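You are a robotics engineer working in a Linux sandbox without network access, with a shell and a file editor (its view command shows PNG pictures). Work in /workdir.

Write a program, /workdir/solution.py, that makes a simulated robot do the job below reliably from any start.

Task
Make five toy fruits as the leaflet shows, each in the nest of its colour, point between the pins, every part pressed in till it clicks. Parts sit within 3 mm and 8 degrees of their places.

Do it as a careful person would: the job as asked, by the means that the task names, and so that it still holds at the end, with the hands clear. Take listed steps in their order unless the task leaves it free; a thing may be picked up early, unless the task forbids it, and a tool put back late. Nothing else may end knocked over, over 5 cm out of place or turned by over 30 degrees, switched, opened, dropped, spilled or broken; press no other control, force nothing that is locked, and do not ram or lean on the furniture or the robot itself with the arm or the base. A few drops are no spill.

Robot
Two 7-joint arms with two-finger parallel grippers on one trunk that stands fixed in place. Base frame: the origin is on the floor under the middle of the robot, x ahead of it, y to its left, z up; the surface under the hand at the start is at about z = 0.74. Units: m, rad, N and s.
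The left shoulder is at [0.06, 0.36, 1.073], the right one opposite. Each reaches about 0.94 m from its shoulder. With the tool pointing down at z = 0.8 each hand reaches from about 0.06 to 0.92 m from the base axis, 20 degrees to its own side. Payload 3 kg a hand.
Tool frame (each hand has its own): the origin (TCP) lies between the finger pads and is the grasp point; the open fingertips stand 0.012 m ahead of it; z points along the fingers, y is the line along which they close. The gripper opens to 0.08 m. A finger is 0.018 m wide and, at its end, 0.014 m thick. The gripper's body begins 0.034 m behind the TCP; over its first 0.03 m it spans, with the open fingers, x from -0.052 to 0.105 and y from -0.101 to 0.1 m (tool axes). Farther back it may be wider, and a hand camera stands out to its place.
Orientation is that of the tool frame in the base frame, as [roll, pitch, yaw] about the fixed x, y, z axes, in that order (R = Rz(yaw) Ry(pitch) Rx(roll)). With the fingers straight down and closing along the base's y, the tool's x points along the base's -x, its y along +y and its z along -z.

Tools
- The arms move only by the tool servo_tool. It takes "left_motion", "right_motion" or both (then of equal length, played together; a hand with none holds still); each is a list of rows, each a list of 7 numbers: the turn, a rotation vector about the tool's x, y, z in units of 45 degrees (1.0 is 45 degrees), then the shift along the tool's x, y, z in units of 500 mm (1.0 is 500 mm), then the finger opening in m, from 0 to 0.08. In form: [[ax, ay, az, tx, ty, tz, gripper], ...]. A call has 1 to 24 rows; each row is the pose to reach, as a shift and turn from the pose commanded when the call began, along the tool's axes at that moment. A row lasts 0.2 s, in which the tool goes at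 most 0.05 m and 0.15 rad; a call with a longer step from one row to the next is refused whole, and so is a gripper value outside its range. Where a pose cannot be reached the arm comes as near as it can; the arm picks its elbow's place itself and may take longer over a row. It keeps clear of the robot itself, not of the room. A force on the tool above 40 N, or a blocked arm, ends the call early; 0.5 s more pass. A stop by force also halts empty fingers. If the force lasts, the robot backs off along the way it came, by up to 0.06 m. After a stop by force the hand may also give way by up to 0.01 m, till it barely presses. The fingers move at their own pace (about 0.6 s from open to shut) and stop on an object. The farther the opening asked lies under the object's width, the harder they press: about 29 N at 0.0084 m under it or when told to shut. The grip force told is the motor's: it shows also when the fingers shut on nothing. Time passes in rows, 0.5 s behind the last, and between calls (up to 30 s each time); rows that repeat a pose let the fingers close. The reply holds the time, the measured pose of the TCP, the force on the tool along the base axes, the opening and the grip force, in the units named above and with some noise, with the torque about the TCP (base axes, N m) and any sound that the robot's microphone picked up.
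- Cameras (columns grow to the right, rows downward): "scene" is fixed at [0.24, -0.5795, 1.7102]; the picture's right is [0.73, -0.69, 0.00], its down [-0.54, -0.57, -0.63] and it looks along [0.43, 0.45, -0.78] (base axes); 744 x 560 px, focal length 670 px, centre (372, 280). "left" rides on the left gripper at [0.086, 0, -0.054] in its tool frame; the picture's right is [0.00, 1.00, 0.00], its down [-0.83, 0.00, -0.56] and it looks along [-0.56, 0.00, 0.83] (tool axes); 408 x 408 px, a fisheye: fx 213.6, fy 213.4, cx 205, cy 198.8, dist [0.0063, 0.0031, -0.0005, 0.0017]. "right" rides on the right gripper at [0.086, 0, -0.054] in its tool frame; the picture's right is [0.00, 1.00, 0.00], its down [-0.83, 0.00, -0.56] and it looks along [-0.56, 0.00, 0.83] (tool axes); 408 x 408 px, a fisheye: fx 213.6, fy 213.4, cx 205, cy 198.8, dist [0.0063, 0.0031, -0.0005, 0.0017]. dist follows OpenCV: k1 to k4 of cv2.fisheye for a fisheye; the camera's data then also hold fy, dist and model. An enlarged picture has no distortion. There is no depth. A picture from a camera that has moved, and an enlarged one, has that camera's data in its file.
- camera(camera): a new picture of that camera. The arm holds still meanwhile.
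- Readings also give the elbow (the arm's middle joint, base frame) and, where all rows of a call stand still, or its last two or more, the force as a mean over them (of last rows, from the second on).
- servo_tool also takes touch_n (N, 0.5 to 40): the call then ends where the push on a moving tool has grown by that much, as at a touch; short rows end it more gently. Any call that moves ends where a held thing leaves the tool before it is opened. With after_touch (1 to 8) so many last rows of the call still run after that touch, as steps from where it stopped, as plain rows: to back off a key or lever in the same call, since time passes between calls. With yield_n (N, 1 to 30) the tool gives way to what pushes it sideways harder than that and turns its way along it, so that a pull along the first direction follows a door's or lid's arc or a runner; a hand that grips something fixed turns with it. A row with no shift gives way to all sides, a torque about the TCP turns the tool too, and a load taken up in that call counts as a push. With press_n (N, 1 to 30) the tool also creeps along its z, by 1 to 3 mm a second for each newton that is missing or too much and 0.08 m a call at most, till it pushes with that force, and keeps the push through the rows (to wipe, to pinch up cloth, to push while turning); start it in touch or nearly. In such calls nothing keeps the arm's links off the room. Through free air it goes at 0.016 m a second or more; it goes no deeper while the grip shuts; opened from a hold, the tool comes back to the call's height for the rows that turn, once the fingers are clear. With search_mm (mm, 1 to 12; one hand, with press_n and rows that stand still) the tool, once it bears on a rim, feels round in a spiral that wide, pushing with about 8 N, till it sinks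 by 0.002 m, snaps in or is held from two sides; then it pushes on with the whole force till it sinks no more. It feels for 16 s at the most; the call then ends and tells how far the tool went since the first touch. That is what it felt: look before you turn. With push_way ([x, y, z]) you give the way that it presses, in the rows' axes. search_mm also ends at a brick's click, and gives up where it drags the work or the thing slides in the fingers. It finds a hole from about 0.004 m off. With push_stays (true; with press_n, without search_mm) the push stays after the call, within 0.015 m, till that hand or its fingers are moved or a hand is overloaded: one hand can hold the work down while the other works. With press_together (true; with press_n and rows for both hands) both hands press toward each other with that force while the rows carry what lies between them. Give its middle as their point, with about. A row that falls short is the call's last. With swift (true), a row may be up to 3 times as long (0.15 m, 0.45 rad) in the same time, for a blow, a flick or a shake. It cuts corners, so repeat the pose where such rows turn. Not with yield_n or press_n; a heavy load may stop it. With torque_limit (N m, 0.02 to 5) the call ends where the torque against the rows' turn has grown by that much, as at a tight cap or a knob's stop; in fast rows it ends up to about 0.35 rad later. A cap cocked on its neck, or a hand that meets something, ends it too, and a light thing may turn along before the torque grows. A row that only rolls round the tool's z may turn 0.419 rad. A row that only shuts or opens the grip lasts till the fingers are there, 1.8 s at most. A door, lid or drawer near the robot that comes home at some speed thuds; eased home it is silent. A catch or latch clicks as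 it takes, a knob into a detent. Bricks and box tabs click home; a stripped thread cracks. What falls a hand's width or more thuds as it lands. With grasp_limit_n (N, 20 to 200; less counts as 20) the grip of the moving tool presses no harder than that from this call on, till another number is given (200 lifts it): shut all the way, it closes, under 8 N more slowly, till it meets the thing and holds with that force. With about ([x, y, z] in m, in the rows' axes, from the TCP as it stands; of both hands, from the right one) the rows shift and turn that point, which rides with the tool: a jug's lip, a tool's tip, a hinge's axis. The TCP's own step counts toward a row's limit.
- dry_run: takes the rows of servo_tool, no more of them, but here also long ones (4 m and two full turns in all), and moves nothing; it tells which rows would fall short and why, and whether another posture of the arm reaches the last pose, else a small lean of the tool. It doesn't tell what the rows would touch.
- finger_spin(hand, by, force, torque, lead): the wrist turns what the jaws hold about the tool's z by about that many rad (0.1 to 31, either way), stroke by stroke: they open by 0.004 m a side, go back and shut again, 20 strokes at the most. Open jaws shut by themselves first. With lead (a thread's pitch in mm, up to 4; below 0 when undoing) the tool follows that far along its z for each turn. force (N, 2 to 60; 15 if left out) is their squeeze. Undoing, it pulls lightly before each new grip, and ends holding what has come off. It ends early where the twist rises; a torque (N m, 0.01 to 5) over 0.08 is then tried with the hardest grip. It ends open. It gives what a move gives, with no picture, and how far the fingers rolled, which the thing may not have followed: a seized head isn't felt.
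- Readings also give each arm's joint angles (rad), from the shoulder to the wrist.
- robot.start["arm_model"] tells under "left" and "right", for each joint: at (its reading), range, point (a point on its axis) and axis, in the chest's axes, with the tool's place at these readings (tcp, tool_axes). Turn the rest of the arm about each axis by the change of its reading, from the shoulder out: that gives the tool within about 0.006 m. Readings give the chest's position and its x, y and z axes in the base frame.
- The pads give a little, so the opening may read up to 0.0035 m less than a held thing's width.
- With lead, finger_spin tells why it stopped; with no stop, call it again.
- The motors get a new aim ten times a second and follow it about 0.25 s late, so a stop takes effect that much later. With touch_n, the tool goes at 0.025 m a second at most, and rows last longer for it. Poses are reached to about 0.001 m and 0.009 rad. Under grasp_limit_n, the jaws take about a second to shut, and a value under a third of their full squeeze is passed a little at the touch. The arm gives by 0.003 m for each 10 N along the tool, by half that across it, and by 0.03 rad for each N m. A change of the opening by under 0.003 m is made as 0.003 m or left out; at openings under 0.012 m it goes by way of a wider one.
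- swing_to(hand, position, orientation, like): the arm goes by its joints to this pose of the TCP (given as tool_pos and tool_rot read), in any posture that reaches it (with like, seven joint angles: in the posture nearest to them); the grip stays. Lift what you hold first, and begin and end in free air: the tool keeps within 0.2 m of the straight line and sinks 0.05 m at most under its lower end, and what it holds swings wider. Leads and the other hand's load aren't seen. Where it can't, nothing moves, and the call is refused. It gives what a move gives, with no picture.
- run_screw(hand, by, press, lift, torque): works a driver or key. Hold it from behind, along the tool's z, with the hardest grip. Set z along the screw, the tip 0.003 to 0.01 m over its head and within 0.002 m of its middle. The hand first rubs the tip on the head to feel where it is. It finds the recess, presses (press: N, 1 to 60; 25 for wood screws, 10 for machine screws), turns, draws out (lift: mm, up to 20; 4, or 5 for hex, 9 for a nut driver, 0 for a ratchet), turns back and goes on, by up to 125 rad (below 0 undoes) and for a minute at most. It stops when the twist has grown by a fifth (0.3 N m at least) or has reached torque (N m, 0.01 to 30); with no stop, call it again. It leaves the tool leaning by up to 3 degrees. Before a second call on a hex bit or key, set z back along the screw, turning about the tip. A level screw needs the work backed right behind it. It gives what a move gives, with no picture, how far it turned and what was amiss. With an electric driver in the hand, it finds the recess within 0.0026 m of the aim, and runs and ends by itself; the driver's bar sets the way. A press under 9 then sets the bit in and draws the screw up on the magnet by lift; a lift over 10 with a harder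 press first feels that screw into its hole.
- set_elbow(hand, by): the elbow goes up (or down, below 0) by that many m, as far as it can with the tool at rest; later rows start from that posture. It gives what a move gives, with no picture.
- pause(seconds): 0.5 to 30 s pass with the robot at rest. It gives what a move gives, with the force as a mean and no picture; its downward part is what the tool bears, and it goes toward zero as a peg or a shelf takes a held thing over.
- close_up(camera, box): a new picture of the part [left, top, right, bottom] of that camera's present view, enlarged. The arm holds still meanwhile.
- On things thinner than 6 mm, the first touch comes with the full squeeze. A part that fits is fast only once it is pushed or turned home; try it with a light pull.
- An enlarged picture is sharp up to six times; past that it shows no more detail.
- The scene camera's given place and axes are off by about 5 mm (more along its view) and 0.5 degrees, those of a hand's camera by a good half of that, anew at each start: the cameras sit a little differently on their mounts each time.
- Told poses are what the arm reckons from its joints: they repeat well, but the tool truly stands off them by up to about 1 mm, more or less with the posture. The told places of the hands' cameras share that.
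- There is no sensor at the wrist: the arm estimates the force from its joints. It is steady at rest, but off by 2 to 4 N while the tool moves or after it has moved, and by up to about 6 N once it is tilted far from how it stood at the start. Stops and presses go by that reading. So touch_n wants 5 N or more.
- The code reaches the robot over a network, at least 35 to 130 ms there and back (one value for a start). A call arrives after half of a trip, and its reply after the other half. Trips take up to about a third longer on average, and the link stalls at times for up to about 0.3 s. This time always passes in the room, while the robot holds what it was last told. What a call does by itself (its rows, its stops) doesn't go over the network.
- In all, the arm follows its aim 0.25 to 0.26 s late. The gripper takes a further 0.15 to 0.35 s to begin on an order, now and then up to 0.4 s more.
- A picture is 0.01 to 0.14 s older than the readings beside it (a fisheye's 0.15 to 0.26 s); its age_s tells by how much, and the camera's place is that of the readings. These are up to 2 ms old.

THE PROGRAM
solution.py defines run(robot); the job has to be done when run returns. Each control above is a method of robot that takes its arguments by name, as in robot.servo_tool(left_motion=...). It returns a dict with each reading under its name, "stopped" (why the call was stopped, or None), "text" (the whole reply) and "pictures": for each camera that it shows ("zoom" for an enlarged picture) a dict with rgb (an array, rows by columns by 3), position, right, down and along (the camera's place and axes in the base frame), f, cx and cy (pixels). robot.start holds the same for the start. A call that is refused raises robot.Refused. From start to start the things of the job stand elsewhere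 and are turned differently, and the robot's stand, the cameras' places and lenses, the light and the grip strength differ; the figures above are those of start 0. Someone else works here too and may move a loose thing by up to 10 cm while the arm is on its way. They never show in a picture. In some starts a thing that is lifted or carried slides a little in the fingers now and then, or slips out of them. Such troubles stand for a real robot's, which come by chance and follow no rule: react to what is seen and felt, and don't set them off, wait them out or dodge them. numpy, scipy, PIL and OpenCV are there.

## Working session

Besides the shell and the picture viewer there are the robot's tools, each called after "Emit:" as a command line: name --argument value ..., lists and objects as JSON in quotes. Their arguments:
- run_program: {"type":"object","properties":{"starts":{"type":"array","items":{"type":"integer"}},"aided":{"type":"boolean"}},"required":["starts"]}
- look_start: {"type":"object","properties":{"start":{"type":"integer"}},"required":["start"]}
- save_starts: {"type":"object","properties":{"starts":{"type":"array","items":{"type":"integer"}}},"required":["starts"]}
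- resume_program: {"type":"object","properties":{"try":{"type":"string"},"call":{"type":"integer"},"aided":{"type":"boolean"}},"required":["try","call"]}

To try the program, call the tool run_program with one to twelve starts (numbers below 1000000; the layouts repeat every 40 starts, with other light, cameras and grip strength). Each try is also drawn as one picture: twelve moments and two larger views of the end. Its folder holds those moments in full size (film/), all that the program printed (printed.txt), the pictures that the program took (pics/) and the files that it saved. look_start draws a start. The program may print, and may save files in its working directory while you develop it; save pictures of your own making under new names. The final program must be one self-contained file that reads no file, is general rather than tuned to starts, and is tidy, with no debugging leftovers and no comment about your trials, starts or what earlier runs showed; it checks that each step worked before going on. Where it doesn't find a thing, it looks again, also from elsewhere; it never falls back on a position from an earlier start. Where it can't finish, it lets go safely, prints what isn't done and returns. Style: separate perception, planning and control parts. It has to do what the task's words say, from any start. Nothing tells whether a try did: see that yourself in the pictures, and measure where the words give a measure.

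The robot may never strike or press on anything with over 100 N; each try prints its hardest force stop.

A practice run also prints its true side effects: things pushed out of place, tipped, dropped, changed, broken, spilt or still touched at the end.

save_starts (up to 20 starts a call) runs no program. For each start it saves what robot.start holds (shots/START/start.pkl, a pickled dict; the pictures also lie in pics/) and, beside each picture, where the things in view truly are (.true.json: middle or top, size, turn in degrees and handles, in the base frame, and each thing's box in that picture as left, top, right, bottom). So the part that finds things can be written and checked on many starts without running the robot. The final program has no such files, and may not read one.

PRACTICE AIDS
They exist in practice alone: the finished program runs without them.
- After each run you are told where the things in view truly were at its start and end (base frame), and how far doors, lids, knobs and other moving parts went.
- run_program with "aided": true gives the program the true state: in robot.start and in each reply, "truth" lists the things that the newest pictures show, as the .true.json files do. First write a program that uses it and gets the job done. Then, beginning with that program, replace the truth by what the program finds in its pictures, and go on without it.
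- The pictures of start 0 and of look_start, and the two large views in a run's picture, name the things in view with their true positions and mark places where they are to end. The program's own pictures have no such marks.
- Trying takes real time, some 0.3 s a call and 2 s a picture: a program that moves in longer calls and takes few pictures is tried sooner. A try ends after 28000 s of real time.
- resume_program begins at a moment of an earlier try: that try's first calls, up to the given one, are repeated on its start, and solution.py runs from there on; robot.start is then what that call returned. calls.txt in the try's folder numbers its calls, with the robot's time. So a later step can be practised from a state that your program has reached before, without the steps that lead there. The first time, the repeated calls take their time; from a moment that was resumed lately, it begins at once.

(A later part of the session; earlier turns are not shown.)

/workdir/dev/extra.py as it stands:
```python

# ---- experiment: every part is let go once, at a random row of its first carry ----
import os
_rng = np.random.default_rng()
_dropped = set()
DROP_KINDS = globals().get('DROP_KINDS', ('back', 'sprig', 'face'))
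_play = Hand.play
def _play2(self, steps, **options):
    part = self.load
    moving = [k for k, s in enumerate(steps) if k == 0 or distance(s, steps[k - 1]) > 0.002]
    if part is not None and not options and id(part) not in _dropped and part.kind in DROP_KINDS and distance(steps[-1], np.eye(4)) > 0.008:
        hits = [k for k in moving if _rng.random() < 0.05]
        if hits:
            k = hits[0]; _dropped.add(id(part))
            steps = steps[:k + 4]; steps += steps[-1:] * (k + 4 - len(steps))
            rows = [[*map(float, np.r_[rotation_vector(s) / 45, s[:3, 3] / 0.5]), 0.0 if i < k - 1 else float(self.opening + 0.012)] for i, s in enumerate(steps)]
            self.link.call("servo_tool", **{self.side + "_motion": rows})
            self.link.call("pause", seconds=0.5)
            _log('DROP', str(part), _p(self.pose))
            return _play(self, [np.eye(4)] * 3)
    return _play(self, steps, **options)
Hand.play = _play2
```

```bash
cd /workdir && grep -v -E 'q0.00|joints' runs/044_start18/log.txt | awk '/assemble sprig red/{p=1} /assemble face yellow/{p=0} p' | grep -v -E 'find1 (face|back)' | cut -c1-175 | head -130
```

```text
[ 786 1058.8] assemble sprig red
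[ 786 1058.8] PLAN sprig at (746.1,-33.8,757.7) h2.2 l6.3: right LEAF_HOLD az0 p0  -> seat cost 3 0.2s
[ 786 1058.8] pick right sprig right
[ 788 1063.1] confirm right sprig
[ 789 1063.1]   find1 sprig leaf q0.99 (745.2,-34.1,758.4) h2.1 l5.8 ERR [-0.4 -0.1  0.4] yaw 0.1 [dark leaf sprig] 0.1s
[ 789 1063.1] confirm right sprig
[ 790 1063.1]   find1 sprig leaf q0.86 (746.0,-97.3,757.6) h8.1 l6.3 ERR [ 0.4 -0.4 -0.4] yaw 0.1 [dark leaf sprig] 0.1s
[ 795 1073.0]    call servo_tool {'touch_n': 7}  [] [1.3, -0.2, 1.0] [0.735, -0.0343, 0.763] 0.0483
[ 797 1075.8]   grip d[-9.7 -0.1  5.6] r[  0.3 180.   -0.2] 0.0382
[ 797 1075.8] place right red
[ 799 1079.2]    call pause {'seconds': 0.5}  [] [1.1, 1.3, 0.6] [0.624, -0.0339, 0.8277] 0.0502
[ 799 1079.2] DROP sprig (624.0,-33.9,827.7) h179.2 l179.8
[ 800 1080.8] PRINT red fruit: the sprig slipped out of the fingers
[ 800 1080.8] recover
[ 801 1082.8]    call pause {'seconds': 1.5}  [] [0.9, 1.4, 0.4] [0.624, -0.0339, 0.8277] 0.0
[ 801 1082.8] survey 
[ 801 1082.8] glimpse   
[ 813 1087.9]   find1 sprig leaf q0.90 (745.9,-156.8,757.1) h-3.1 l5.3 ERR [ 0.3  1.3 -1. ] yaw -0.1 [dark leaf sprig] 0.2s
[ 814 1087.9]   find1 sprig leaf q0.86 (744.6,-97.0,758.7) h7.6 l5.6 ERR [-1.  -0.1  0.6] yaw -0.4 [dark leaf sprig] 0.2s
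[ 815 1087.9] glimpse   
[ 817 1098.0]    call swing_to {'hand': 'right', 'position': [0.4204, -0.451, 1.0004], 'orientation': [3.141, 0.0, 3.14], 'like': [0, 0, 0, 2, 0, 1, 0]}  [] [-1.0, 1.2, 2.5] [
[ 824 1101.4] glimpse   
[ 834 1109.7] inspect sprig 
[ 840 1120.3]   find3 sprig leaf q0.41 (624.7,-34.8,769.7) h-1.8 l55.1 ERR [0.4 0.2 0.2] yaw -2.8 [dark leaf sprig] 2.8s
[ 840 1120.3] glimpse   
[ 848 1130.3] glimpse   
[ 856 1136.8] glimpse   
[ 864 1144.1] glimpse   
[ 872 1149.4] glimpse   
[ 880 1154.1] PRINT The sprig of the red fruit was not found.
[ 880 1154.1] assemble sprig purple
[ 880 1154.1] PLAN sprig at (746.0,-97.3,757.6) h8.1 l6.3: right LEAF_HOLD az0 p5  -> seat cost 31 0.3s
[ 881 1157.3] pick right sprig right
[ 884 1163.8] confirm right sprig
[ 885 1163.8]   find1 sprig leaf q0.99 (745.4,-96.7,758.9) h8.0 l5.8 ERR [-0.2  0.2  0.9] yaw -0.0 [dark leaf sprig] 0.2s
[ 885 1163.8] confirm right sprig
[ 886 1163.8]   find1 sprig leaf q0.99 (745.3,-157.3,758.9) h-2.8 l5.7 ERR [-0.3  0.8  0.8] yaw 0.2 [dark leaf sprig] 0.2s
[ 891 1173.5]    call servo_tool {'touch_n': 7}  [] [0.7, 0.7, 1.6] [0.7362, -0.0986, 0.7628] 0.0428
[ 893 1176.7]   grip d[-9.3  0.6  4. ] r[ -0. 175.   0.] 0.0381
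[ 893 1176.7] place right purple
[ 895 1179.1]   seat purple q1.00 (624.9,-94.9,769.7) h0.2 l0.0 -> (625.1,-95.6,770.3) h1.4 l0.0 ERR [0.7 0.5 8.3] yaw 0.4 [purple back shell]
[ 895 1179.1] check_grip right
[ 896 1179.1]   find1 sprig leaf q0.88 (638.6,-94.5,823.1) h0.0 l0.3 ERR [-1.   0.5  1.1] yaw -1.0 [dark leaf sprig] 0.1s
[ 896 1179.1]   find1 sprig leaf q0.88 (638.7,-94.4,823.0) h0.8 l0.5 ERR [-0.9  0.6  1. ] yaw -0.2 [dark leaf sprig] 0.1s
[ 896 1179.1]   slide d[-0.2 -0.3  0.3] r[-0. -0.  0.] 0.0381
[ 901 1185.5] stand_back right sprig 
[ 903 1188.4] confirm right sprig
[ 904 1188.4]   find1 sprig leaf q0.93 (604.6,-96.2,772.8) h0.5 l0.2 ERR [-0.   0.8  0.8] yaw 0.5 [dark leaf sprig] 0.2s
[ 904 1188.4] press_home sprig 
[ 905 1189.8] confirm right sprig
[ 906 1189.8]   find1 sprig leaf q0.92 (604.3,-96.1,772.8) h0.6 l0.8 ERR [-0.3  0.9  0.7] yaw 0.6 [dark leaf sprig] 0.2s
[ 912 1199.0]    call servo_tool {'press_n': 16}  ['heard: snap'] [-4.6, -1.7, 16.2] [0.6093, -0.0959, 0.7862] 0.0
[ 914 1201.5] assemble sprig green
[ 914 1201.5] PLAN sprig at (745.3,-157.3,758.9) h-2.8 l5.7: right LEAF_HOLD az0 p0  -> seat cost 4 0.2s
[ 914 1201.5] pick right sprig right
[ 916 1205.8] confirm right sprig
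[ 917 1205.8]   find1 sprig leaf q0.99 (745.8,-157.3,758.5) h-2.9 l5.7 ERR [0.2 0.7 0.4] yaw 0.1 [dark leaf sprig] 0.2s
[ 922 1215.5]    call servo_tool {'touch_n': 7}  [] [-0.3, -0.4, 1.0] [0.7356, -0.1564, 0.7622] 0.0491
[ 924 1218.4]   grip d[-9.8 -0.3  4.7] r[  -0.5 -179.9    0.6] 0.0382
[ 924 1218.4] place right green
[ 926 1220.7]   seat green q0.98 (624.8,-157.1,769.8) h0.1 l0.0 -> (624.9,-157.7,770.5) h1.6 l0.1 ERR [0.5 0.4 8.5] yaw -0.4 [green back shell]
[ 926 1220.7] check_grip right
[ 927 1220.7]   find1 sprig leaf q0.82 (633.9,-157.2,823.6) h0.1 l0.0 ERR [-0.7 -0.2  0.6] yaw 0.1 [dark leaf sprig] 0.1s
[ 927 1220.7]   find1 sprig leaf q0.85 (633.8,-157.3,823.6) h0.2 l0.2 ERR [-0.8 -0.3  0.6] yaw 0.2 [dark leaf sprig] 0.1s
[ 927 1220.7]   slide d[-0.4  0.2  0.3] r[ 0.  0. -0.] 0.0382
[ 929 1223.5]    call pause {'seconds': 0.5}  [] [2.0, 0.4, 1.7] [0.5954, -0.1581, 0.8058] 0.0502
[ 929 1223.5] DROP sprig (595.4,-158.1,805.8) h-178.8 l179.5
[ 930 1225.2] PRINT green fruit: the sprig slipped out of the fingers
[ 930 1225.2] recover
[ 931 1227.3]    call pause {'seconds': 1.5}  [] [2.2, 0.6, 1.6] [0.5955, -0.1581, 0.8058] 0.0
[ 932 1228.6] survey 
[ 932 1228.6] glimpse   
[ 944 1232.9]   find1 sprig leaf q0.94 (639.0,-214.2,747.2) h112.9 l15.8 ERR [-1.8  0.2  2. ] yaw -1.1 [dark leaf sprig] 0.2s
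[ 945 1232.9] glimpse   
[ 954 1240.9]   find1 sprig leaf q0.74 (643.6,-214.2,742.7) h114.6 l18.5 ERR [ 2.8  0.3 -2.5] yaw 0.6 [dark leaf sprig] 0.4s
[ 954 1240.9] inspect sprig 
[ 963 1260.7]   find3 sprig leaf q0.68 (641.4,-213.2,744.3) h114.1 l17.5 ERR [ 0.6  1.3 -0.9] yaw 0.1 [dark leaf sprig] 2.9s
[ 963 1260.7] PLAN sprig at (641.4,-213.2,744.3) h114.1 l17.5: right ROOT_HOLD az0 p5  -> seat cost 40 0.2s
[ 965 1274.0] pick right sprig right
[ 968 1282.2] confirm right sprig
[ 969 1282.2]   find1 sprig leaf q0.87 (641.2,-214.8,745.3) h113.8 l17.6 ERR [ 0.4 -0.3  0.1] yaw -0.2 [dark leaf sprig] 0.2s
[ 974 1291.6]    call servo_tool {'touch_n': 7} STOPPED stopped in row 19 (right hand): the force on the tool changed by as much as was asked; the commanded pose now lies on t
[ 976 1294.5]   grip d[ 0.2 -0.1  9.2] r[ -0.3 175.2  -0.1] 0.0367
[ 976 1294.5] place right green
[ 979 1301.6]   seat green q0.99 (624.9,-157.7,770.5) h1.6 l0.1 -> (624.7,-157.9,770.6) h1.8 l0.1 ERR [0.3 0.2 8.6] yaw -0.2 [green back shell]
[ 979 1301.6] check_grip right
[ 980 1301.6]   find1 sprig leaf q0.64 (630.1,-157.6,818.7) h1.9 l0.3 ERR [ 0.5  0.4 -0.3] yaw -0.1 [dark leaf sprig] 0.1s
[ 980 1301.6]   find1 sprig leaf q0.95 (629.4,-157.4,819.4) h1.8 l2.3 ERR [-0.2  0.5  0.4] yaw -0.2 [dark leaf sprig] 0.1s
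[ 980 1301.6]   slide d[0.4 0.  0.3] r[-1.9  1.8 -0.1] 0.0367
[ 988 1311.7] stand_back right sprig 
[ 990 1314.6] confirm right sprig
[ 991 1314.6]   find1 sprig leaf q0.92 (604.8,-158.4,772.6) h2.8 l0.6 ERR [-0.8  0.5  0.6] yaw 0.8 [dark leaf sprig] 0.2s
[ 991 1314.6] press_home sprig 
[ 992 1316.0] confirm right sprig
[ 993 1316.0]   find1 sprig leaf q0.90 (604.5,-158.6,772.8) h2.5 l0.6 ERR [-1.1  0.4  0.8] yaw 0.5 [dark leaf sprig] 0.1s
[ 999 1325.0]    call servo_tool {'press_n': 16}  ['heard: snap'] [-3.3, -1.5, 14.4] [0.609, -0.1579, 0.7861] 0.0
```

```bash
cd /workdir && wc -l src/*.py && cat build.sh && cat src/p0*.py src/p1*.py
```

```text
   83 src/p0_head.py
   87 src/p1_models.py
  409 src/p2_vision.py
  501 src/p3_plan.py
  165 src/p4_control.py
  408 src/p5_job.py
 1653 total
#!/bin/bash
# usage: build.sh [dev [save]]
cd /workdir
cat src/p[0-5]*.py > solution.py
if [ "$1" = dev ]; then
  echo "SAVE_VIEWS = $([ "$2" = save ] && echo True || echo False)" >> solution.py
  echo "WRAP = 'calibrate_cameras locate_leaflet locate_jig survey glimpse inspect confirm check_grip pick stand_back set_down place press_home recover assemble finish hand_over unstick'.split()" >> solution.py
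  [ -f dev/extra.py ] && cat dev/extra.py >> solution.py
  cat dev/hook.py >> solution.py
fi
python3 -c "import ast;ast.parse(open('/workdir/solution.py').read())" && wc -l solution.py
"""Assemble five toy fruits (back shell, leaf sprig, face shell) in the nests of a jig.

The file has three parts. Perception fits shape models to the pictures of the hand
cameras, planning chooses arms and grasps, and control carries the steps out and checks
them. Poses are 4 x 4 matrices in the base frame; lengths are in m, angles in degrees.
"""
import copy
import itertools
from dataclasses import dataclass

import cv2
import numpy as np
from scipy.ndimage import gaussian_filter1d
from scipy.optimize import linear_sum_assignment
from scipy.signal import lfilter
from scipy.spatial import cKDTree
from scipy.spatial.transform import Rotation

MM = 0.001


# ---------------------------------------------------------------------------------------
# Geometry
# ---------------------------------------------------------------------------------------

def rigid(position=(0, 0, 0), rotation=np.eye(3)):
    pose = np.eye(4)
    pose[:3, :3], pose[:3, 3] = rotation, position
    return pose


def shift(x=0.0, y=0.0, z=0.0):
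    return rigid((x, y, z))


def turn(axis, degrees):
    return rigid(rotation=Rotation.from_euler(axis, degrees, degrees=True).as_matrix())


def twist(six):
    """The pose for a shift in mm followed by a rotation vector in degrees."""
    return rigid(six[:3] * MM, cv2.Rodrigues(np.radians(six[3:]))[0])


def inverse(pose):
    return rigid(-pose[:3, 3] @ pose[:3, :3], pose[:3, :3].T)


def transform(pose, points):
    return points @ pose[:3, :3].T + pose[:3, 3]


def rotation_vector(pose):
    return Rotation.from_matrix(pose[:3, :3]).as_rotvec(degrees=True)


def distance(a, b):
    return np.linalg.norm(a[:3, 3] - b[:3, 3])


def angle(a, b):
    return np.linalg.norm(rotation_vector(inverse(a) @ b))


def heading(pose):
    return np.degrees(np.arctan2(pose[1, 0], pose[0, 0]))


def lean(pose):
    """How far the pose's z axis is off the upward vertical."""
    return np.degrees(np.arccos(np.clip(pose[2, 2], -1, 1)))


def tool_lean(tool):
    return 180 - lean(tool)


def unit(vectors):
    return vectors / (np.linalg.norm(vectors, axis=-1, keepdims=True) + 1e-12)


def grid(*axes):
    return np.stack(np.meshgrid(*axes, indexing="ij"), -1).reshape(-1, len(axes))


# ---------------------------------------------------------------------------------------
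# Shapes of the parts, the jig and the hand
#
# A part's frame has x toward the fruit's point and z up as the part lies in the finished
# fruit. A shell's origin is the middle of its round rim; a sprig's lies between its stems.
# ---------------------------------------------------------------------------------------

SHELL_RADIUS = 17.1 * MM
TABLE_Z = 0.74
LABEL_Z = TABLE_Z + 12 * MM
PART_Z = TABLE_Z + 20 * MM
WORK_X, WORK_Y = (0.3, 1.0), (-0.7, 0.5)
LEAFLET_SIZE, LEAFLET_LEAN = (0.42, 0.3), 28.5
NEST_PITCH = 62 * MM
NEST_FROM_LABEL = shift(44.5 * MM, 0, 18 * MM)
SEAT_ON_BACK = {"sprig": shift(-20 * MM, 0, 1 * MM), "face": shift(0, 0, 1.3 * MM)}

HAND_DOWN = turn("y", 180)
CAMERA_MOUNT = shift(0.086, 0, -0.054) @ turn("y", -34.2) @ turn("z", 90)
FINGERTIP = 12 * MM


def shell_points(hollow_up):
    """Surface points of a half shell: a sphere drawn out to a point, with two notches."""
    def profile(azimuth):
        cone = np.arccos(17 / 23.8)
        flank = 17 / np.cos(np.clip(cone - np.abs(azimuth), 0, None))
        return np.minimum(flank, 23.2)

    along, around = grid(np.radians(np.arange(0, 180.1, 0.75)),
                         np.radians(np.arange(0, 180.1, 1.0))).T
    rim = np.c_[np.cos(along), np.sin(along)] * profile(along)[:, None]
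    points = np.c_[rim[:, 0], rim[:, 1] * np.cos(around), rim[:, 1] * np.sin(around)]
    edge = points[points[:, 2] < 1e-6]
    rings = [edge * (1 - inset / 17) for inset in np.linspace(0, 2, 7)]
    if hollow_up:
        points[:, 2] = np.minimum(points[:, 2], 15.7)
        rings += [edge * (1 - inset / 17) - [0, 0, lip]
                  for inset, lip in grid([0.8, 1.4, 2.0], [0.4, 0.8])]
    else:
        groove = 0.64 * np.exp(-(points[:, 1] / 1.9) ** 2) * np.clip(points[:, 2] / 5, 0, 1)
        points *= (1 - groove / 17)[:, None]
    points = np.vstack([points] + rings)

    sin, cos = np.sin(np.radians(24)), np.cos(np.radians(24))
    across = np.abs(points[:, 1]) * cos + points[:, 0] * sin
    depth = np.maximum(points[:, 2], 0) + 1e-3
    widen = np.maximum(3.4 / np.hypot(across, depth) - 1, 0) * (points[:, 0] < 0)
    points += widen[:, None] * np.c_[across * sin, across * cos * np.sign(points[:, 1]),
                                     depth * (points[:, 2] >= 0)]
    return points * [1, 1, -1 if hollow_up else 1] * SHELL_RADIUS / 17


def sprig_points():
    """Surface points of a sprig: a U-shaped stalk with a leaf at each end."""
    knots = np.array([[9.43, 0, 3.3], [9.09, 3.03, 3.22], [6.98, 5.59, 2.71], [1.79, 7.88, 2.01]])
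    x, y, radius = (np.interp(np.linspace(0, 3, 60), range(4), k) for k in knots.T)
    tangent = unit(gaussian_filter1d(np.c_[x, y], 5, axis=0, order=1, mode="nearest"))
    tangent[0] = 0, 1
    ring = np.linspace(0, 2 * np.pi, 100, endpoint=False)[:, None]
    stalk = np.stack([x + radius * tangent[:, 1] * np.cos(ring),
                      y - radius * tangent[:, 0] * np.cos(ring), radius * np.sin(ring)], -1)

    t = np.linspace(0, 1, 90)
    width = np.interp(t, np.linspace(0, 1, 8), [1.89, 3.8, 5.07, 5.46, 4.9, 3.57, 1.9, 0.15])
    root, tip = np.r_[knots[3, :2], 0], np.array([-14.33, 19.82, -0.29])
    side = unit(np.cross(tip - root, [0, 0, 1]))
    leaf = root + t[:, None] * (tip - root) + (width * np.cos(ring))[..., None] * side
    leaf[..., 2] += 5.4 * t * (1 - t) + 1.46 * np.sqrt(width / 5) * np.sin(ring)
    half = np.vstack([stalk.reshape(-1, 3), leaf.reshape(-1, 3)])
    return np.vstack([half, half * [1, -1, 1]]) * MM


def finger_clouds(opening):
    """Corner points of each finger in the tool's frame, with a margin."""
    tip = grid([-0.010, 0.010], [-0.002, 0.015], [-0.007, 0.013])
    root = grid([-0.013, 0.013], [0.015, 0.03], [-0.034])
    corners = np.vstack([tip, root]) + [0, opening / 2, 0]
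    return [corners, corners * [1, -1, 1]]


def thin_out(points, spacing):
    """One point for each cell of a grid: the one that lies farthest out."""
    points = points[np.argsort(-np.linalg.norm(points, axis=1))]
    return points[np.unique(np.round(points / spacing), axis=0, return_index=True)[1]]
```

```bash
cd /workdir && cat src/p2*.py
```

```text
# ---------------------------------------------------------------------------------------
# Perception
# ---------------------------------------------------------------------------------------

# Hue, its half range and the least saturation of each colour, after white balance.
COLOURS = {"red": (1.5, 12, 0.44), "orange": (23.5, 8.5, 0.45), "yellow": (51.5, 10.5, 0.45),
           "green": (82, 17, 0.36), "leaf": (130, 25, 0.28), "purple": (271, 24, 0.3)}
FRUIT_COLOURS = [colour for colour in COLOURS if colour != "leaf"]
FAIR_FIT, GOOD_FIT = 0.62, 0.78


def ramp(values, middle, width):
    return np.clip(0.5 + (values - middle) / width, 0, 1).astype(np.float32)


def sample(image, pixels):
    pixels = pixels.astype(np.float32)
    return cv2.remap(image, pixels[..., 0], pixels[..., 1], cv2.INTER_LINEAR)


def white_balance(rgb):
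    """The tint of the palest things in a picture."""
    pixels = cv2.blur(rgb, (3, 3)).reshape(-1, 3).astype(np.float32)
    paleness = pixels.min(1)
    low, high = np.percentile(paleness, [88, 98])
    white = pixels[(paleness >= low) & (paleness <= high)].mean(0)
    return white / white.mean()


class View:
    """An enlarged picture with the pose of the camera that took it."""

    def __init__(self, picture, pose, white):
        self.pose = pose
        self.focal = picture["f"]
        self.centre = np.array([picture["cx"], picture["cy"]]) - 0.5
        self.image = cv2.GaussianBlur(picture["rgb"].astype(np.float32), (0, 0), 0.7) / white
        self.size = np.array(self.image.shape[1::-1])
        self.hsv = cv2.cvtColor(cv2.GaussianBlur(self.image, (0, 0), 0.8) + 2, cv2.COLOR_RGB2HSV)
        self.blind = np.zeros(self.image.shape[:2], np.uint8)

    def without(self, clouds):
        """The same view, blind to what lies before or behind the hulls of some point clouds."""
        view = copy.copy(self)
        view.blind = self.blind.copy()
        for cloud in clouds:
            pixels = self.project(cloud[self.depth(cloud) > 0.02])
            if len(pixels):
                cv2.fillConvexPoly(view.blind, cv2.convexHull(np.rint(pixels).astype(np.int32)), 1)
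        return view

    def project(self, points):
        local = transform(inverse(self.pose), points)
        return local[..., :2] / np.maximum(local[..., 2:], MM) * self.focal + self.centre

    def ray(self, pixel):
        """Direction through a pixel, of unit depth."""
        return self.pose[:3, :3] @ np.r_[(pixel - self.centre) / self.focal, 1]

    def depth(self, point):
        return (point - self.pose[:3, 3]) @ self.pose[:3, 2]

    def scale(self, point):
        """Pixels per m at a point."""
        return self.focal / max(self.depth(point), 0.01)

    def shows(self, pixels, margin=6):
        column, row = np.moveaxis(np.clip(pixels, 0, self.size - 1).astype(int), -1, 0)
        inside = np.all((pixels > margin) & (pixels < self.size - margin), axis=-1)
        return inside & (self.blind[row, column] == 0)

    def likeness(self, colour):
        """How much each pixel is of a named colour, of any colour, or dark: 0 to 1."""
        hue, saturation, value = np.moveaxis(self.hsv, -1, 0)
        if colour == "dark":
            return ramp(-np.log(value + 10), -4.4, 1.3)
        if colour == "any":
            return ramp(saturation, 0.28, 0.25)
        middle, half_range, least = COLOURS[colour]
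        off = np.abs((hue - middle + 180) % 360 - 180)
        return ramp(-off, -half_range, 6) * ramp(saturation, least, 0.3)


class Wire:
    """Straight edges, given in mm, with the thing to the left of each as it is seen."""

    def __init__(self, edges):
        start, end = np.moveaxis(np.array(edges, float) * MM, 1, 0)
        self.points = np.vstack([start + t * (end - start) for t in np.linspace(0.1, 0.9, 9)])
        self.tangents = np.tile(unit(end - start), (9, 1))

    def outline(self, view, pose):
        ahead, here = (view.project(transform(pose, self.points + step * self.tangents))
                       for step in (0.1 * MM, 0))
        return self.points, unit(ahead - here) @ [[0, 1], [-1, 0]]


class Solid:
    """A dense cloud of surface points whose silhouette is matched with pictures."""

    def __init__(self, points):
        self.points = thin_out(points, 0.2 * MM)
        self.coarse = thin_out(points, 0.8 * MM)
        self.sparse = thin_out(points, 3.5 * MM)

    def outline(self, view, pose):
        """The points that lie on the silhouette, and its outward normals there."""
        pixels = view.project(transform(pose, self.points))
        cell = 0.35 * MM * view.scale(pose[:3, 3])
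        corner = pixels.min(0) - 4 * cell
        cells = np.clip(np.rint((pixels - corner) / cell), 0, 600).astype(int)
        mask = fill(cells, cells.max(0) + 5)
        contour = max(cv2.findContours(mask, cv2.RETR_EXTERNAL, cv2.CHAIN_APPROX_NONE)[0], key=len)
        contour = contour[:, 0].astype(float)
        tangents = gaussian_filter1d(contour, 2.0, axis=0, order=1, mode="wrap")[::2]
        normals = unit(tangents) @ [[0, 1], [-1, 0]]
        inner = cv2.erode(mask, np.ones((5, 5), np.uint8))
        outer = np.flatnonzero(inner[cells[:, 1], cells[:, 0]] == 0)
        nearest = cKDTree(pixels[outer]).query(corner + (contour[::2] + 2.5 * normals) * cell)[1]
        return self.points[outer[nearest]], normals


def fill(cells, size):
    """A mask of the given size that covers the cells and the gaps between them."""
    cells = cells[np.all((cells >= 0) & (cells < size), axis=1)]
    mask = np.zeros(size[::-1], np.uint8)
    mask[cells[:, 1], cells[:, 0]] = 1
    return cv2.morphologyEx(mask, cv2.MORPH_CLOSE, np.ones((3, 3), np.uint8))


SHAPES = {"back": Solid(shell_points(True)), "face": Solid(shell_points(False)),
          "sprig": Solid(sprig_points())}


def find_edges(view, likeness, pixels, normals, span):
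    """Distance along each normal to the edge where the colour ends, and whether one is there."""
    steps = np.arange(-span - 16, span + 6.01, 0.5)
    lines = pixels[:, None] + normals[:, None] * steps[:, None]
    contrast = np.linalg.norm(gaussian_filter1d(sample(view.image, lines), 1.5, 1, 1), axis=2)
    colour = sample(likeness, lines)
    fading = np.maximum(-gaussian_filter1d(colour, 5, 1, 1), 0)
    # Sheen makes the colour fade a little before the true edge.
    faded = lfilter([0.07], [1, -0.93], fading) * (1 - gaussian_filter1d(colour, 3, 1))
    fading = np.maximum(fading, faded)
    peak = (contrast * fading)[:, 32:-12].argmax(1) + 32
    rows = np.arange(len(pixels))
    around = np.arange(-1, 2)
    for _ in range(4):
        climb = contrast[rows[:, None], peak[:, None] + around].argmax(1) - 1
        peak = peak + climb
    before, top, after = contrast[rows[:, None], peak[:, None] + around].T
    fine = np.clip(0.5 * (before - after) / np.minimum(before - 2 * top + after, -1e-6), -0.5, 0.5)
    return steps[peak] + 0.5 * fine, fading[rows, peak] > 0.004


@dataclass
class Fit:
    pose: np.ndarray
    quality: float      # share of the model's outline that lies on an edge of the picture


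def fit_outline(views, shape, colour, guess, spread, search=2.5, visible=None):
    """Refine a pose until the shape's outline lies on the edges of the colour.

    spread says how far the pose may stray from the guess (mm and degrees, along the guess's
    own axes), search how far off the edges may lie at first (mm). visible picks the model
    points that nothing hides.
    """
    likenesses = [view.likeness(colour) for view in views]
    change, stiffness = np.zeros(6), (0.3 / np.array(spread)) ** 2
    for reach in (search, search, search / 2, search / 2, 0.8, 0.5, 0.5):
        pose, matches, expected = guess @ twist(change), [], 0
        for view, likeness in zip(views, likenesses):
            points, normals = shape.outline(view, pose)
            pixels = view.project(transform(pose, points))
            per_mm = view.scale(transform(pose, points.mean(0))) * MM
            offsets, found = find_edges(view, likeness, pixels, normals, max(2.5, reach * per_mm))
            seen = view.shows(pixels) & (True if visible is None else visible(points))
            found &= seen
            expected += seen.sum()
            edges = pixels + normals * offsets[:, None]
            matches.append((view, points[found], normals[found] / max(per_mm, 4), edges[found]))

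        def misfit(six):
            moved = guess @ twist(six)
            return np.concatenate([((view.project(transform(moved, points)) - edges) * normals).sum(1)
                                   for view, points, normals, edges in matches])

        misfits = misfit(change)
        slopes = np.stack([misfit(change + step) - misfits for step in 0.01 * np.eye(6)], 1) / 0.01
        step = np.zeros(6)
        for width in np.geomspace(reach, max(0.12, reach / 5), 12):
            weighted = slopes.T / (1 + ((misfits + slopes @ step) / width) ** 2)
            step = -np.linalg.solve(weighted @ slopes + np.diag(stiffness),
                                    weighted @ misfits + stiffness * change)
        change = change + step
    return Fit(guess @ twist(change), np.sum(np.abs(misfit(change)) < 0.25) / max(expected, 40))


def best_cover(likeness, cell, view, shape, guess, within):
    """Slide a shape across a coarse picture; return how well it covers the colour at best, and where."""
    origin = view.project(guess[:3, 3])
    pixels = view.project(transform(guess, shape.coarse))
    inside = fill(np.rint((pixels - origin) / cell).astype(int) + 35, np.array([71, 71]))
    band = cv2.dilate(inside, np.ones((7, 7), np.uint8)) - inside
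    inside = cv2.erode(inside, cv2.getStructuringElement(cv2.MORPH_CROSS, (3, 3)))
    kernel = inside / max(inside.sum(), 1) - 0.6 * band / max(band.sum(), 1)
    reach = int(within / MM)
    window = cv2.getRectSubPix(likeness, (71 + 2 * reach,) * 2, tuple((origin + 0.5) / cell + 0.5))
    _, score, _, place = cv2.minMaxLoc(cv2.matchTemplate(window, kernel.astype(np.float32), cv2.TM_CCORR))
    return score, origin + (np.array(place) - reach) * cell


def rough_poses(views, shape, colour, guesses, within, count):
    """Move each guess to where it covers the colour best in all views; return the best few."""
    coarse = []
    for view in views:
        cell = MM * view.scale(guesses[0][:3, 3])
        likeness = np.where(view.blind, np.float32(0.5), view.likeness(colour))
        likeness = cv2.resize(likeness, None, fx=1 / cell, fy=1 / cell, interpolation=cv2.INTER_AREA)
        coarse.append((np.pad(likeness, 1), cell, view))
    ranked = []
    for guess in guesses:
        scores, pixels = zip(*(best_cover(*picture, shape, guess, within) for picture in coarse))
        place = crossing(views, pixels, guess[:3, 3])
        ranked.append((np.mean(scores), rigid(place, guess[:3, :3])))
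    chosen = []
    for score, pose in sorted(ranked, key=lambda entry: -entry[0]):
        if score > 0.3 and len(chosen) < count and all(angle(pose, c) > 18 for c in chosen):
            chosen.append(pose)
    return chosen


def crossing(views, pixels, near):
    """Where the rays through a pixel of each view meet; on a single ray, the point nearest to near."""
    matrix, vector = 0.01 * np.eye(3), 0.01 * near
    for view, pixel in zip(views, pixels):
        ray = unit(view.ray(pixel))
        across = np.eye(3) - np.outer(ray, ray)
        matrix, vector = matrix + across, vector + across @ view.pose[:3, 3]
    return np.linalg.solve(matrix, vector)


def find_part(views, kind, colour, guesses, within, spread=(8, 8, 8, 6, 6, 15), count=3):
    """The best fit of a part near any of the guesses; its quality is 0 if nothing is there."""
    best = Fit(guesses[0], 0.0)
    for _ in range(2):
        for pose in rough_poses(views, SHAPES[kind], colour, guesses, within, count):
            fit = fit_outline(views, SHAPES[kind], colour, pose, np.array(spread))
            best = max(best, fit, key=lambda f: f.quality)
        if not 0.3 < best.quality < 0.85:
            break
        guesses = [rigid(best.pose[:3, 3], guess[:3, :3]) for guess in guesses]
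    return best


def find_tumbled(views, kind, colour, spot):
    """The best fit of a part that may lie in any way near a spot."""
    heights = np.linspace(-1, 1, 50)
    guesses = [rigid(spot) @ turn("z", 137.5 * index) @ turn("y", np.degrees(np.arccos(height)))
               @ turn("z", yaw) for index, height in enumerate(heights) for yaw in range(0, 360, 24)]
    rough = rough_poses(views, SHAPES[kind], colour, guesses, 0.025, 10)
    if not rough:
        return Fit(rigid(spot), 0.0)
    guesses = [pose @ twist(np.r_[0, 0, 0, nudge]) for pose in rough for nudge in grid(*[[0, -10, 10]] * 3)]
    return find_part(views, kind, colour, guesses, 0.006, (8, 8, 8, 15, 15, 15), 6)


def find_held(view, kind, colour, guess):
    """The fit of a part in the fingers, taken as not having turned unless that fits clearly worse."""
    steady = find_part([view], kind, colour, [guess], 0.004, (1, 0.5, 1, 0.1, 0.1, 0.1))
    turned = find_part([view], kind, colour, around(guess, [-12, 0, 12], [-12, 0, 12]), 0.006,
                       (1, 0.5, 1, 5, 8, 8))
    return turned if turned.quality > steady.quality + 0.07 else steady


def align_groove(view, pose):
    """A face shell's pose, turned about its z axis until its groove lies on the one in the picture."""
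    along, across = np.radians(np.mgrid[-72:20:2, -10:10.1:0.5])
    band = np.stack([np.sin(along) * np.cos(across), np.sin(across), np.cos(along) * np.cos(across)], -1)
    shade = np.log(view.hsv[..., 2] + 10)

    def sharpness(turned):
        profiles = sample(shade, view.project(transform(turned, SHELL_RADIUS * band)))
        slopes = gaussian_filter1d(profiles, 3, axis=1, order=1, mode="nearest")
        return np.linalg.norm(unit(slopes - slopes.mean(1, keepdims=True)).mean(0))

    return max((pose @ turn("z", yaw) for yaw in np.arange(-30, 30.1, 0.5)), key=sharpness)


def looks_hollow(view, pose):
    """Whether a shell turns its inside, with the rib and posts, toward the camera."""
    per_mm = MM * view.scale(pose[:3, 3])
    steps = np.arange(-10, 10.1, 0.5)
    pixels = view.project(pose[:3, 3]) + grid(steps, steps).reshape(len(steps), -1, 2) * per_mm
    shade = np.log(cv2.GaussianBlur(view.hsv[..., 2], (0, 0), 0.3 * per_mm) + 10)
    return np.mean(np.hypot(*np.gradient(sample(shade, pixels)))) > 0.034


def around(pose, pitches, yaws):
    """A pose and its neighbours, turned about its own y and z axes."""
    return [pose] + [pose @ turn("y", pitch) @ turn("z", yaw) for pitch in pitches for yaw in yaws]


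def on_table(point):
    return (WORK_X[0] < point[0] < WORK_X[1] and WORK_Y[0] < point[1] < WORK_Y[1]
            and TABLE_Z - 0.01 < point[2] < TABLE_Z + 0.06)


def coloured_spots(view, colour):
    """Places just above the table where a picture shows a good patch of a colour."""
    per_m = view.focal * -view.ray(view.size / 2)[2] / (view.pose[2, 3] - PART_Z)
    mask = ((view.likeness(colour) > 0.6) & (view.blind == 0)).astype(np.uint8)
    mask = cv2.morphologyEx(mask, cv2.MORPH_OPEN, np.ones((3, 3), np.uint8))
    merged = cv2.dilate(mask, np.ones((int(10 * MM * per_m),) * 2, np.uint8))
    count, labels = cv2.connectedComponents(merged)
    spots = []
    for label in range(1, count):
        pixels = np.argwhere((labels == label) & (mask > 0))[:, ::-1]
        ray = view.ray(pixels.mean(0))
        if len(pixels) > (8 * MM * per_m) ** 2 and ray[2] < -0.3:
            spots.append(view.pose[:3, 3] + ray * (PART_Z - view.pose[2, 3]) / ray[2])
    return spots


def identify(view, colour, spot):
    """Kind and fit of a part near a spot, taking it to lie level and the right way up."""
    kind = "sprig" if colour == "leaf" else "back" if looks_hollow(view, rigid(spot)) else "face"
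    level = [rigid(spot) @ turn("z", yaw) for yaw in range(0, 360, 10)]
    return kind, find_part([view], kind, colour, level, 0.025)


def calibrate_mount(views, opening):
    """The camera's true pose on the hand, from pictures of both pads given in the tool's frame."""
    edges = np.array([[(6.65, 2, 11.72), (6.65, 7.5, 11.72)], [(9.15, 9.3, 10), (9.15, 9.3, -4)],
                      [(8, 7.92, -5.75), (-8, 7.92, -5.75)], [(-8.44, 6.5, -5.33), (-8.44, 1.5, -5.33)]])
    edges[..., 1] += opening / 2 / MM
    edges = np.vstack([edges[:, ::-1], edges * [1, -1, 1]]) * MM
    pads = Wire(transform(inverse(CAMERA_MOUNT), edges) / MM)
    fit = Fit(CAMERA_MOUNT, 0.0)
    for search in (8, 2):
        fit = fit_outline(views, pads, "dark", fit.pose, np.array([9, 9, 9, 0.4, 0.4, 0.4]), search)
    return Fit(CAMERA_MOUNT @ inverse(fit.pose) @ CAMERA_MOUNT, fit.quality)


LABEL_OFFSETS = [(2 - index) * NEST_PITCH for index in range(5)]
LABEL_CORNERS = np.array([(-4.5, -20, 0), (-4.5, 20, 0), (4.5, 20, 0), (4.5, -20, 0)])
LABELS = Wire([(LABEL_CORNERS[[k, k - 1]] + [0, offset / MM, 0])
               for offset in LABEL_OFFSETS for k in range(4)])


def rough_jig(views):
    """Pose of the middle label: where five coloured bars stand in a row on a grey plate."""
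    cell = 2 * MM
    xs, ys = np.arange(*WORK_X, cell), np.arange(*WORK_Y, cell)
    plane = grid(xs, ys, [LABEL_Z]).reshape(len(xs), len(ys), 3)
    total, weight = np.zeros((2, len(xs), len(ys)), np.float32)
    for view in views:
        pixels = view.project(plane)
        total += sample(view.likeness("any"), pixels) * view.shows(pixels)
        weight += view.shows(pixels)
    coloured = total / np.maximum(weight, 1)
    offsets = grid(np.arange(-40, 41), np.arange(-80, 81), [0]).reshape(81, 161, 3) * cell
    best = (-1, None)
    for yaw in range(-21, 22, 3):
        x, y, _ = np.moveaxis(transform(turn("z", -yaw), offsets), -1, 0)
        from_label = np.abs(y[..., None] - LABEL_OFFSETS).min(-1)
        bars = (np.abs(x) < 4 * MM) & (from_label < 19 * MM)
        plate = (np.abs(x - 10 * MM) < 14 * MM) & (from_label < 31 * MM) & ~bars
        score = cv2.filter2D(coloured, -1, (bars / bars.sum() - plate / plate.sum()).astype(np.float32))
        place = plane[np.unravel_index(score.argmax(), score.shape)]
        best = max(best, (score.max(), rigid(place) @ turn("z", yaw)), key=lambda entry: entry[0])
    return best[1]


def fit_jig(view, guess, search):
    return fit_outline([view], LABELS, "any", guess, np.array([5, 5, 2, 0.05, 0.05, search / 3]), search)


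def label_colours(view, jig):
    """The colour of each label, from left to right."""
    bar = grid(np.linspace(-2, 2, 3), np.linspace(-15, 15, 7), [0])[None] * MM
    return [max(FRUIT_COLOURS, key=lambda colour: sample(
        view.likeness(colour), view.project(transform(jig @ shift(y=offset), bar))).mean())
        for offset in LABEL_OFFSETS]


def find_leaflet(views):
    """Pose of the middle of the leaflet's foot: the leaning plane on which two pictures agree."""
    cell = 5 * MM
    heights, ys = np.arange(0.02, 0.2, cell), np.arange(-0.65, 0.5, cell)
    sheet = grid(heights, ys, [0]).reshape(len(heights), len(ys), 3)[..., ::-1]
    shades = [np.log(cv2.GaussianBlur(view.image.mean(-1), (0, 0), 1.5) + 10) for view in views]
    width = int(LEAFLET_SIZE[0] / cell)
    best = (-1, None)
    for foot, yaw in grid(np.arange(0.6, 1.15, cell), np.arange(-24, 25, 2)):
        pose = shift(foot, 0, TABLE_Z) @ turn("z", yaw)
        points = transform(pose @ turn("y", LEAFLET_LEAN), sheet)
        slopes = []
        for view, shade in zip(views, shades):
            pixels = view.project(points)
            slope = np.gradient(sample(shade, pixels), axis=1) * view.shows(pixels)
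            slopes.append(slope / np.sqrt(cv2.blur(slope ** 2, (5, 5)) + 1e-4))
        agreement = np.convolve((slopes[0] * slopes[1]).mean(0), np.ones(width) / width, "same")
        best = max(best, (agreement.max(), pose @ shift(y=ys[agreement.argmax()])),
                   key=lambda entry: entry[0])
    return Fit(best[1], best[0])
```

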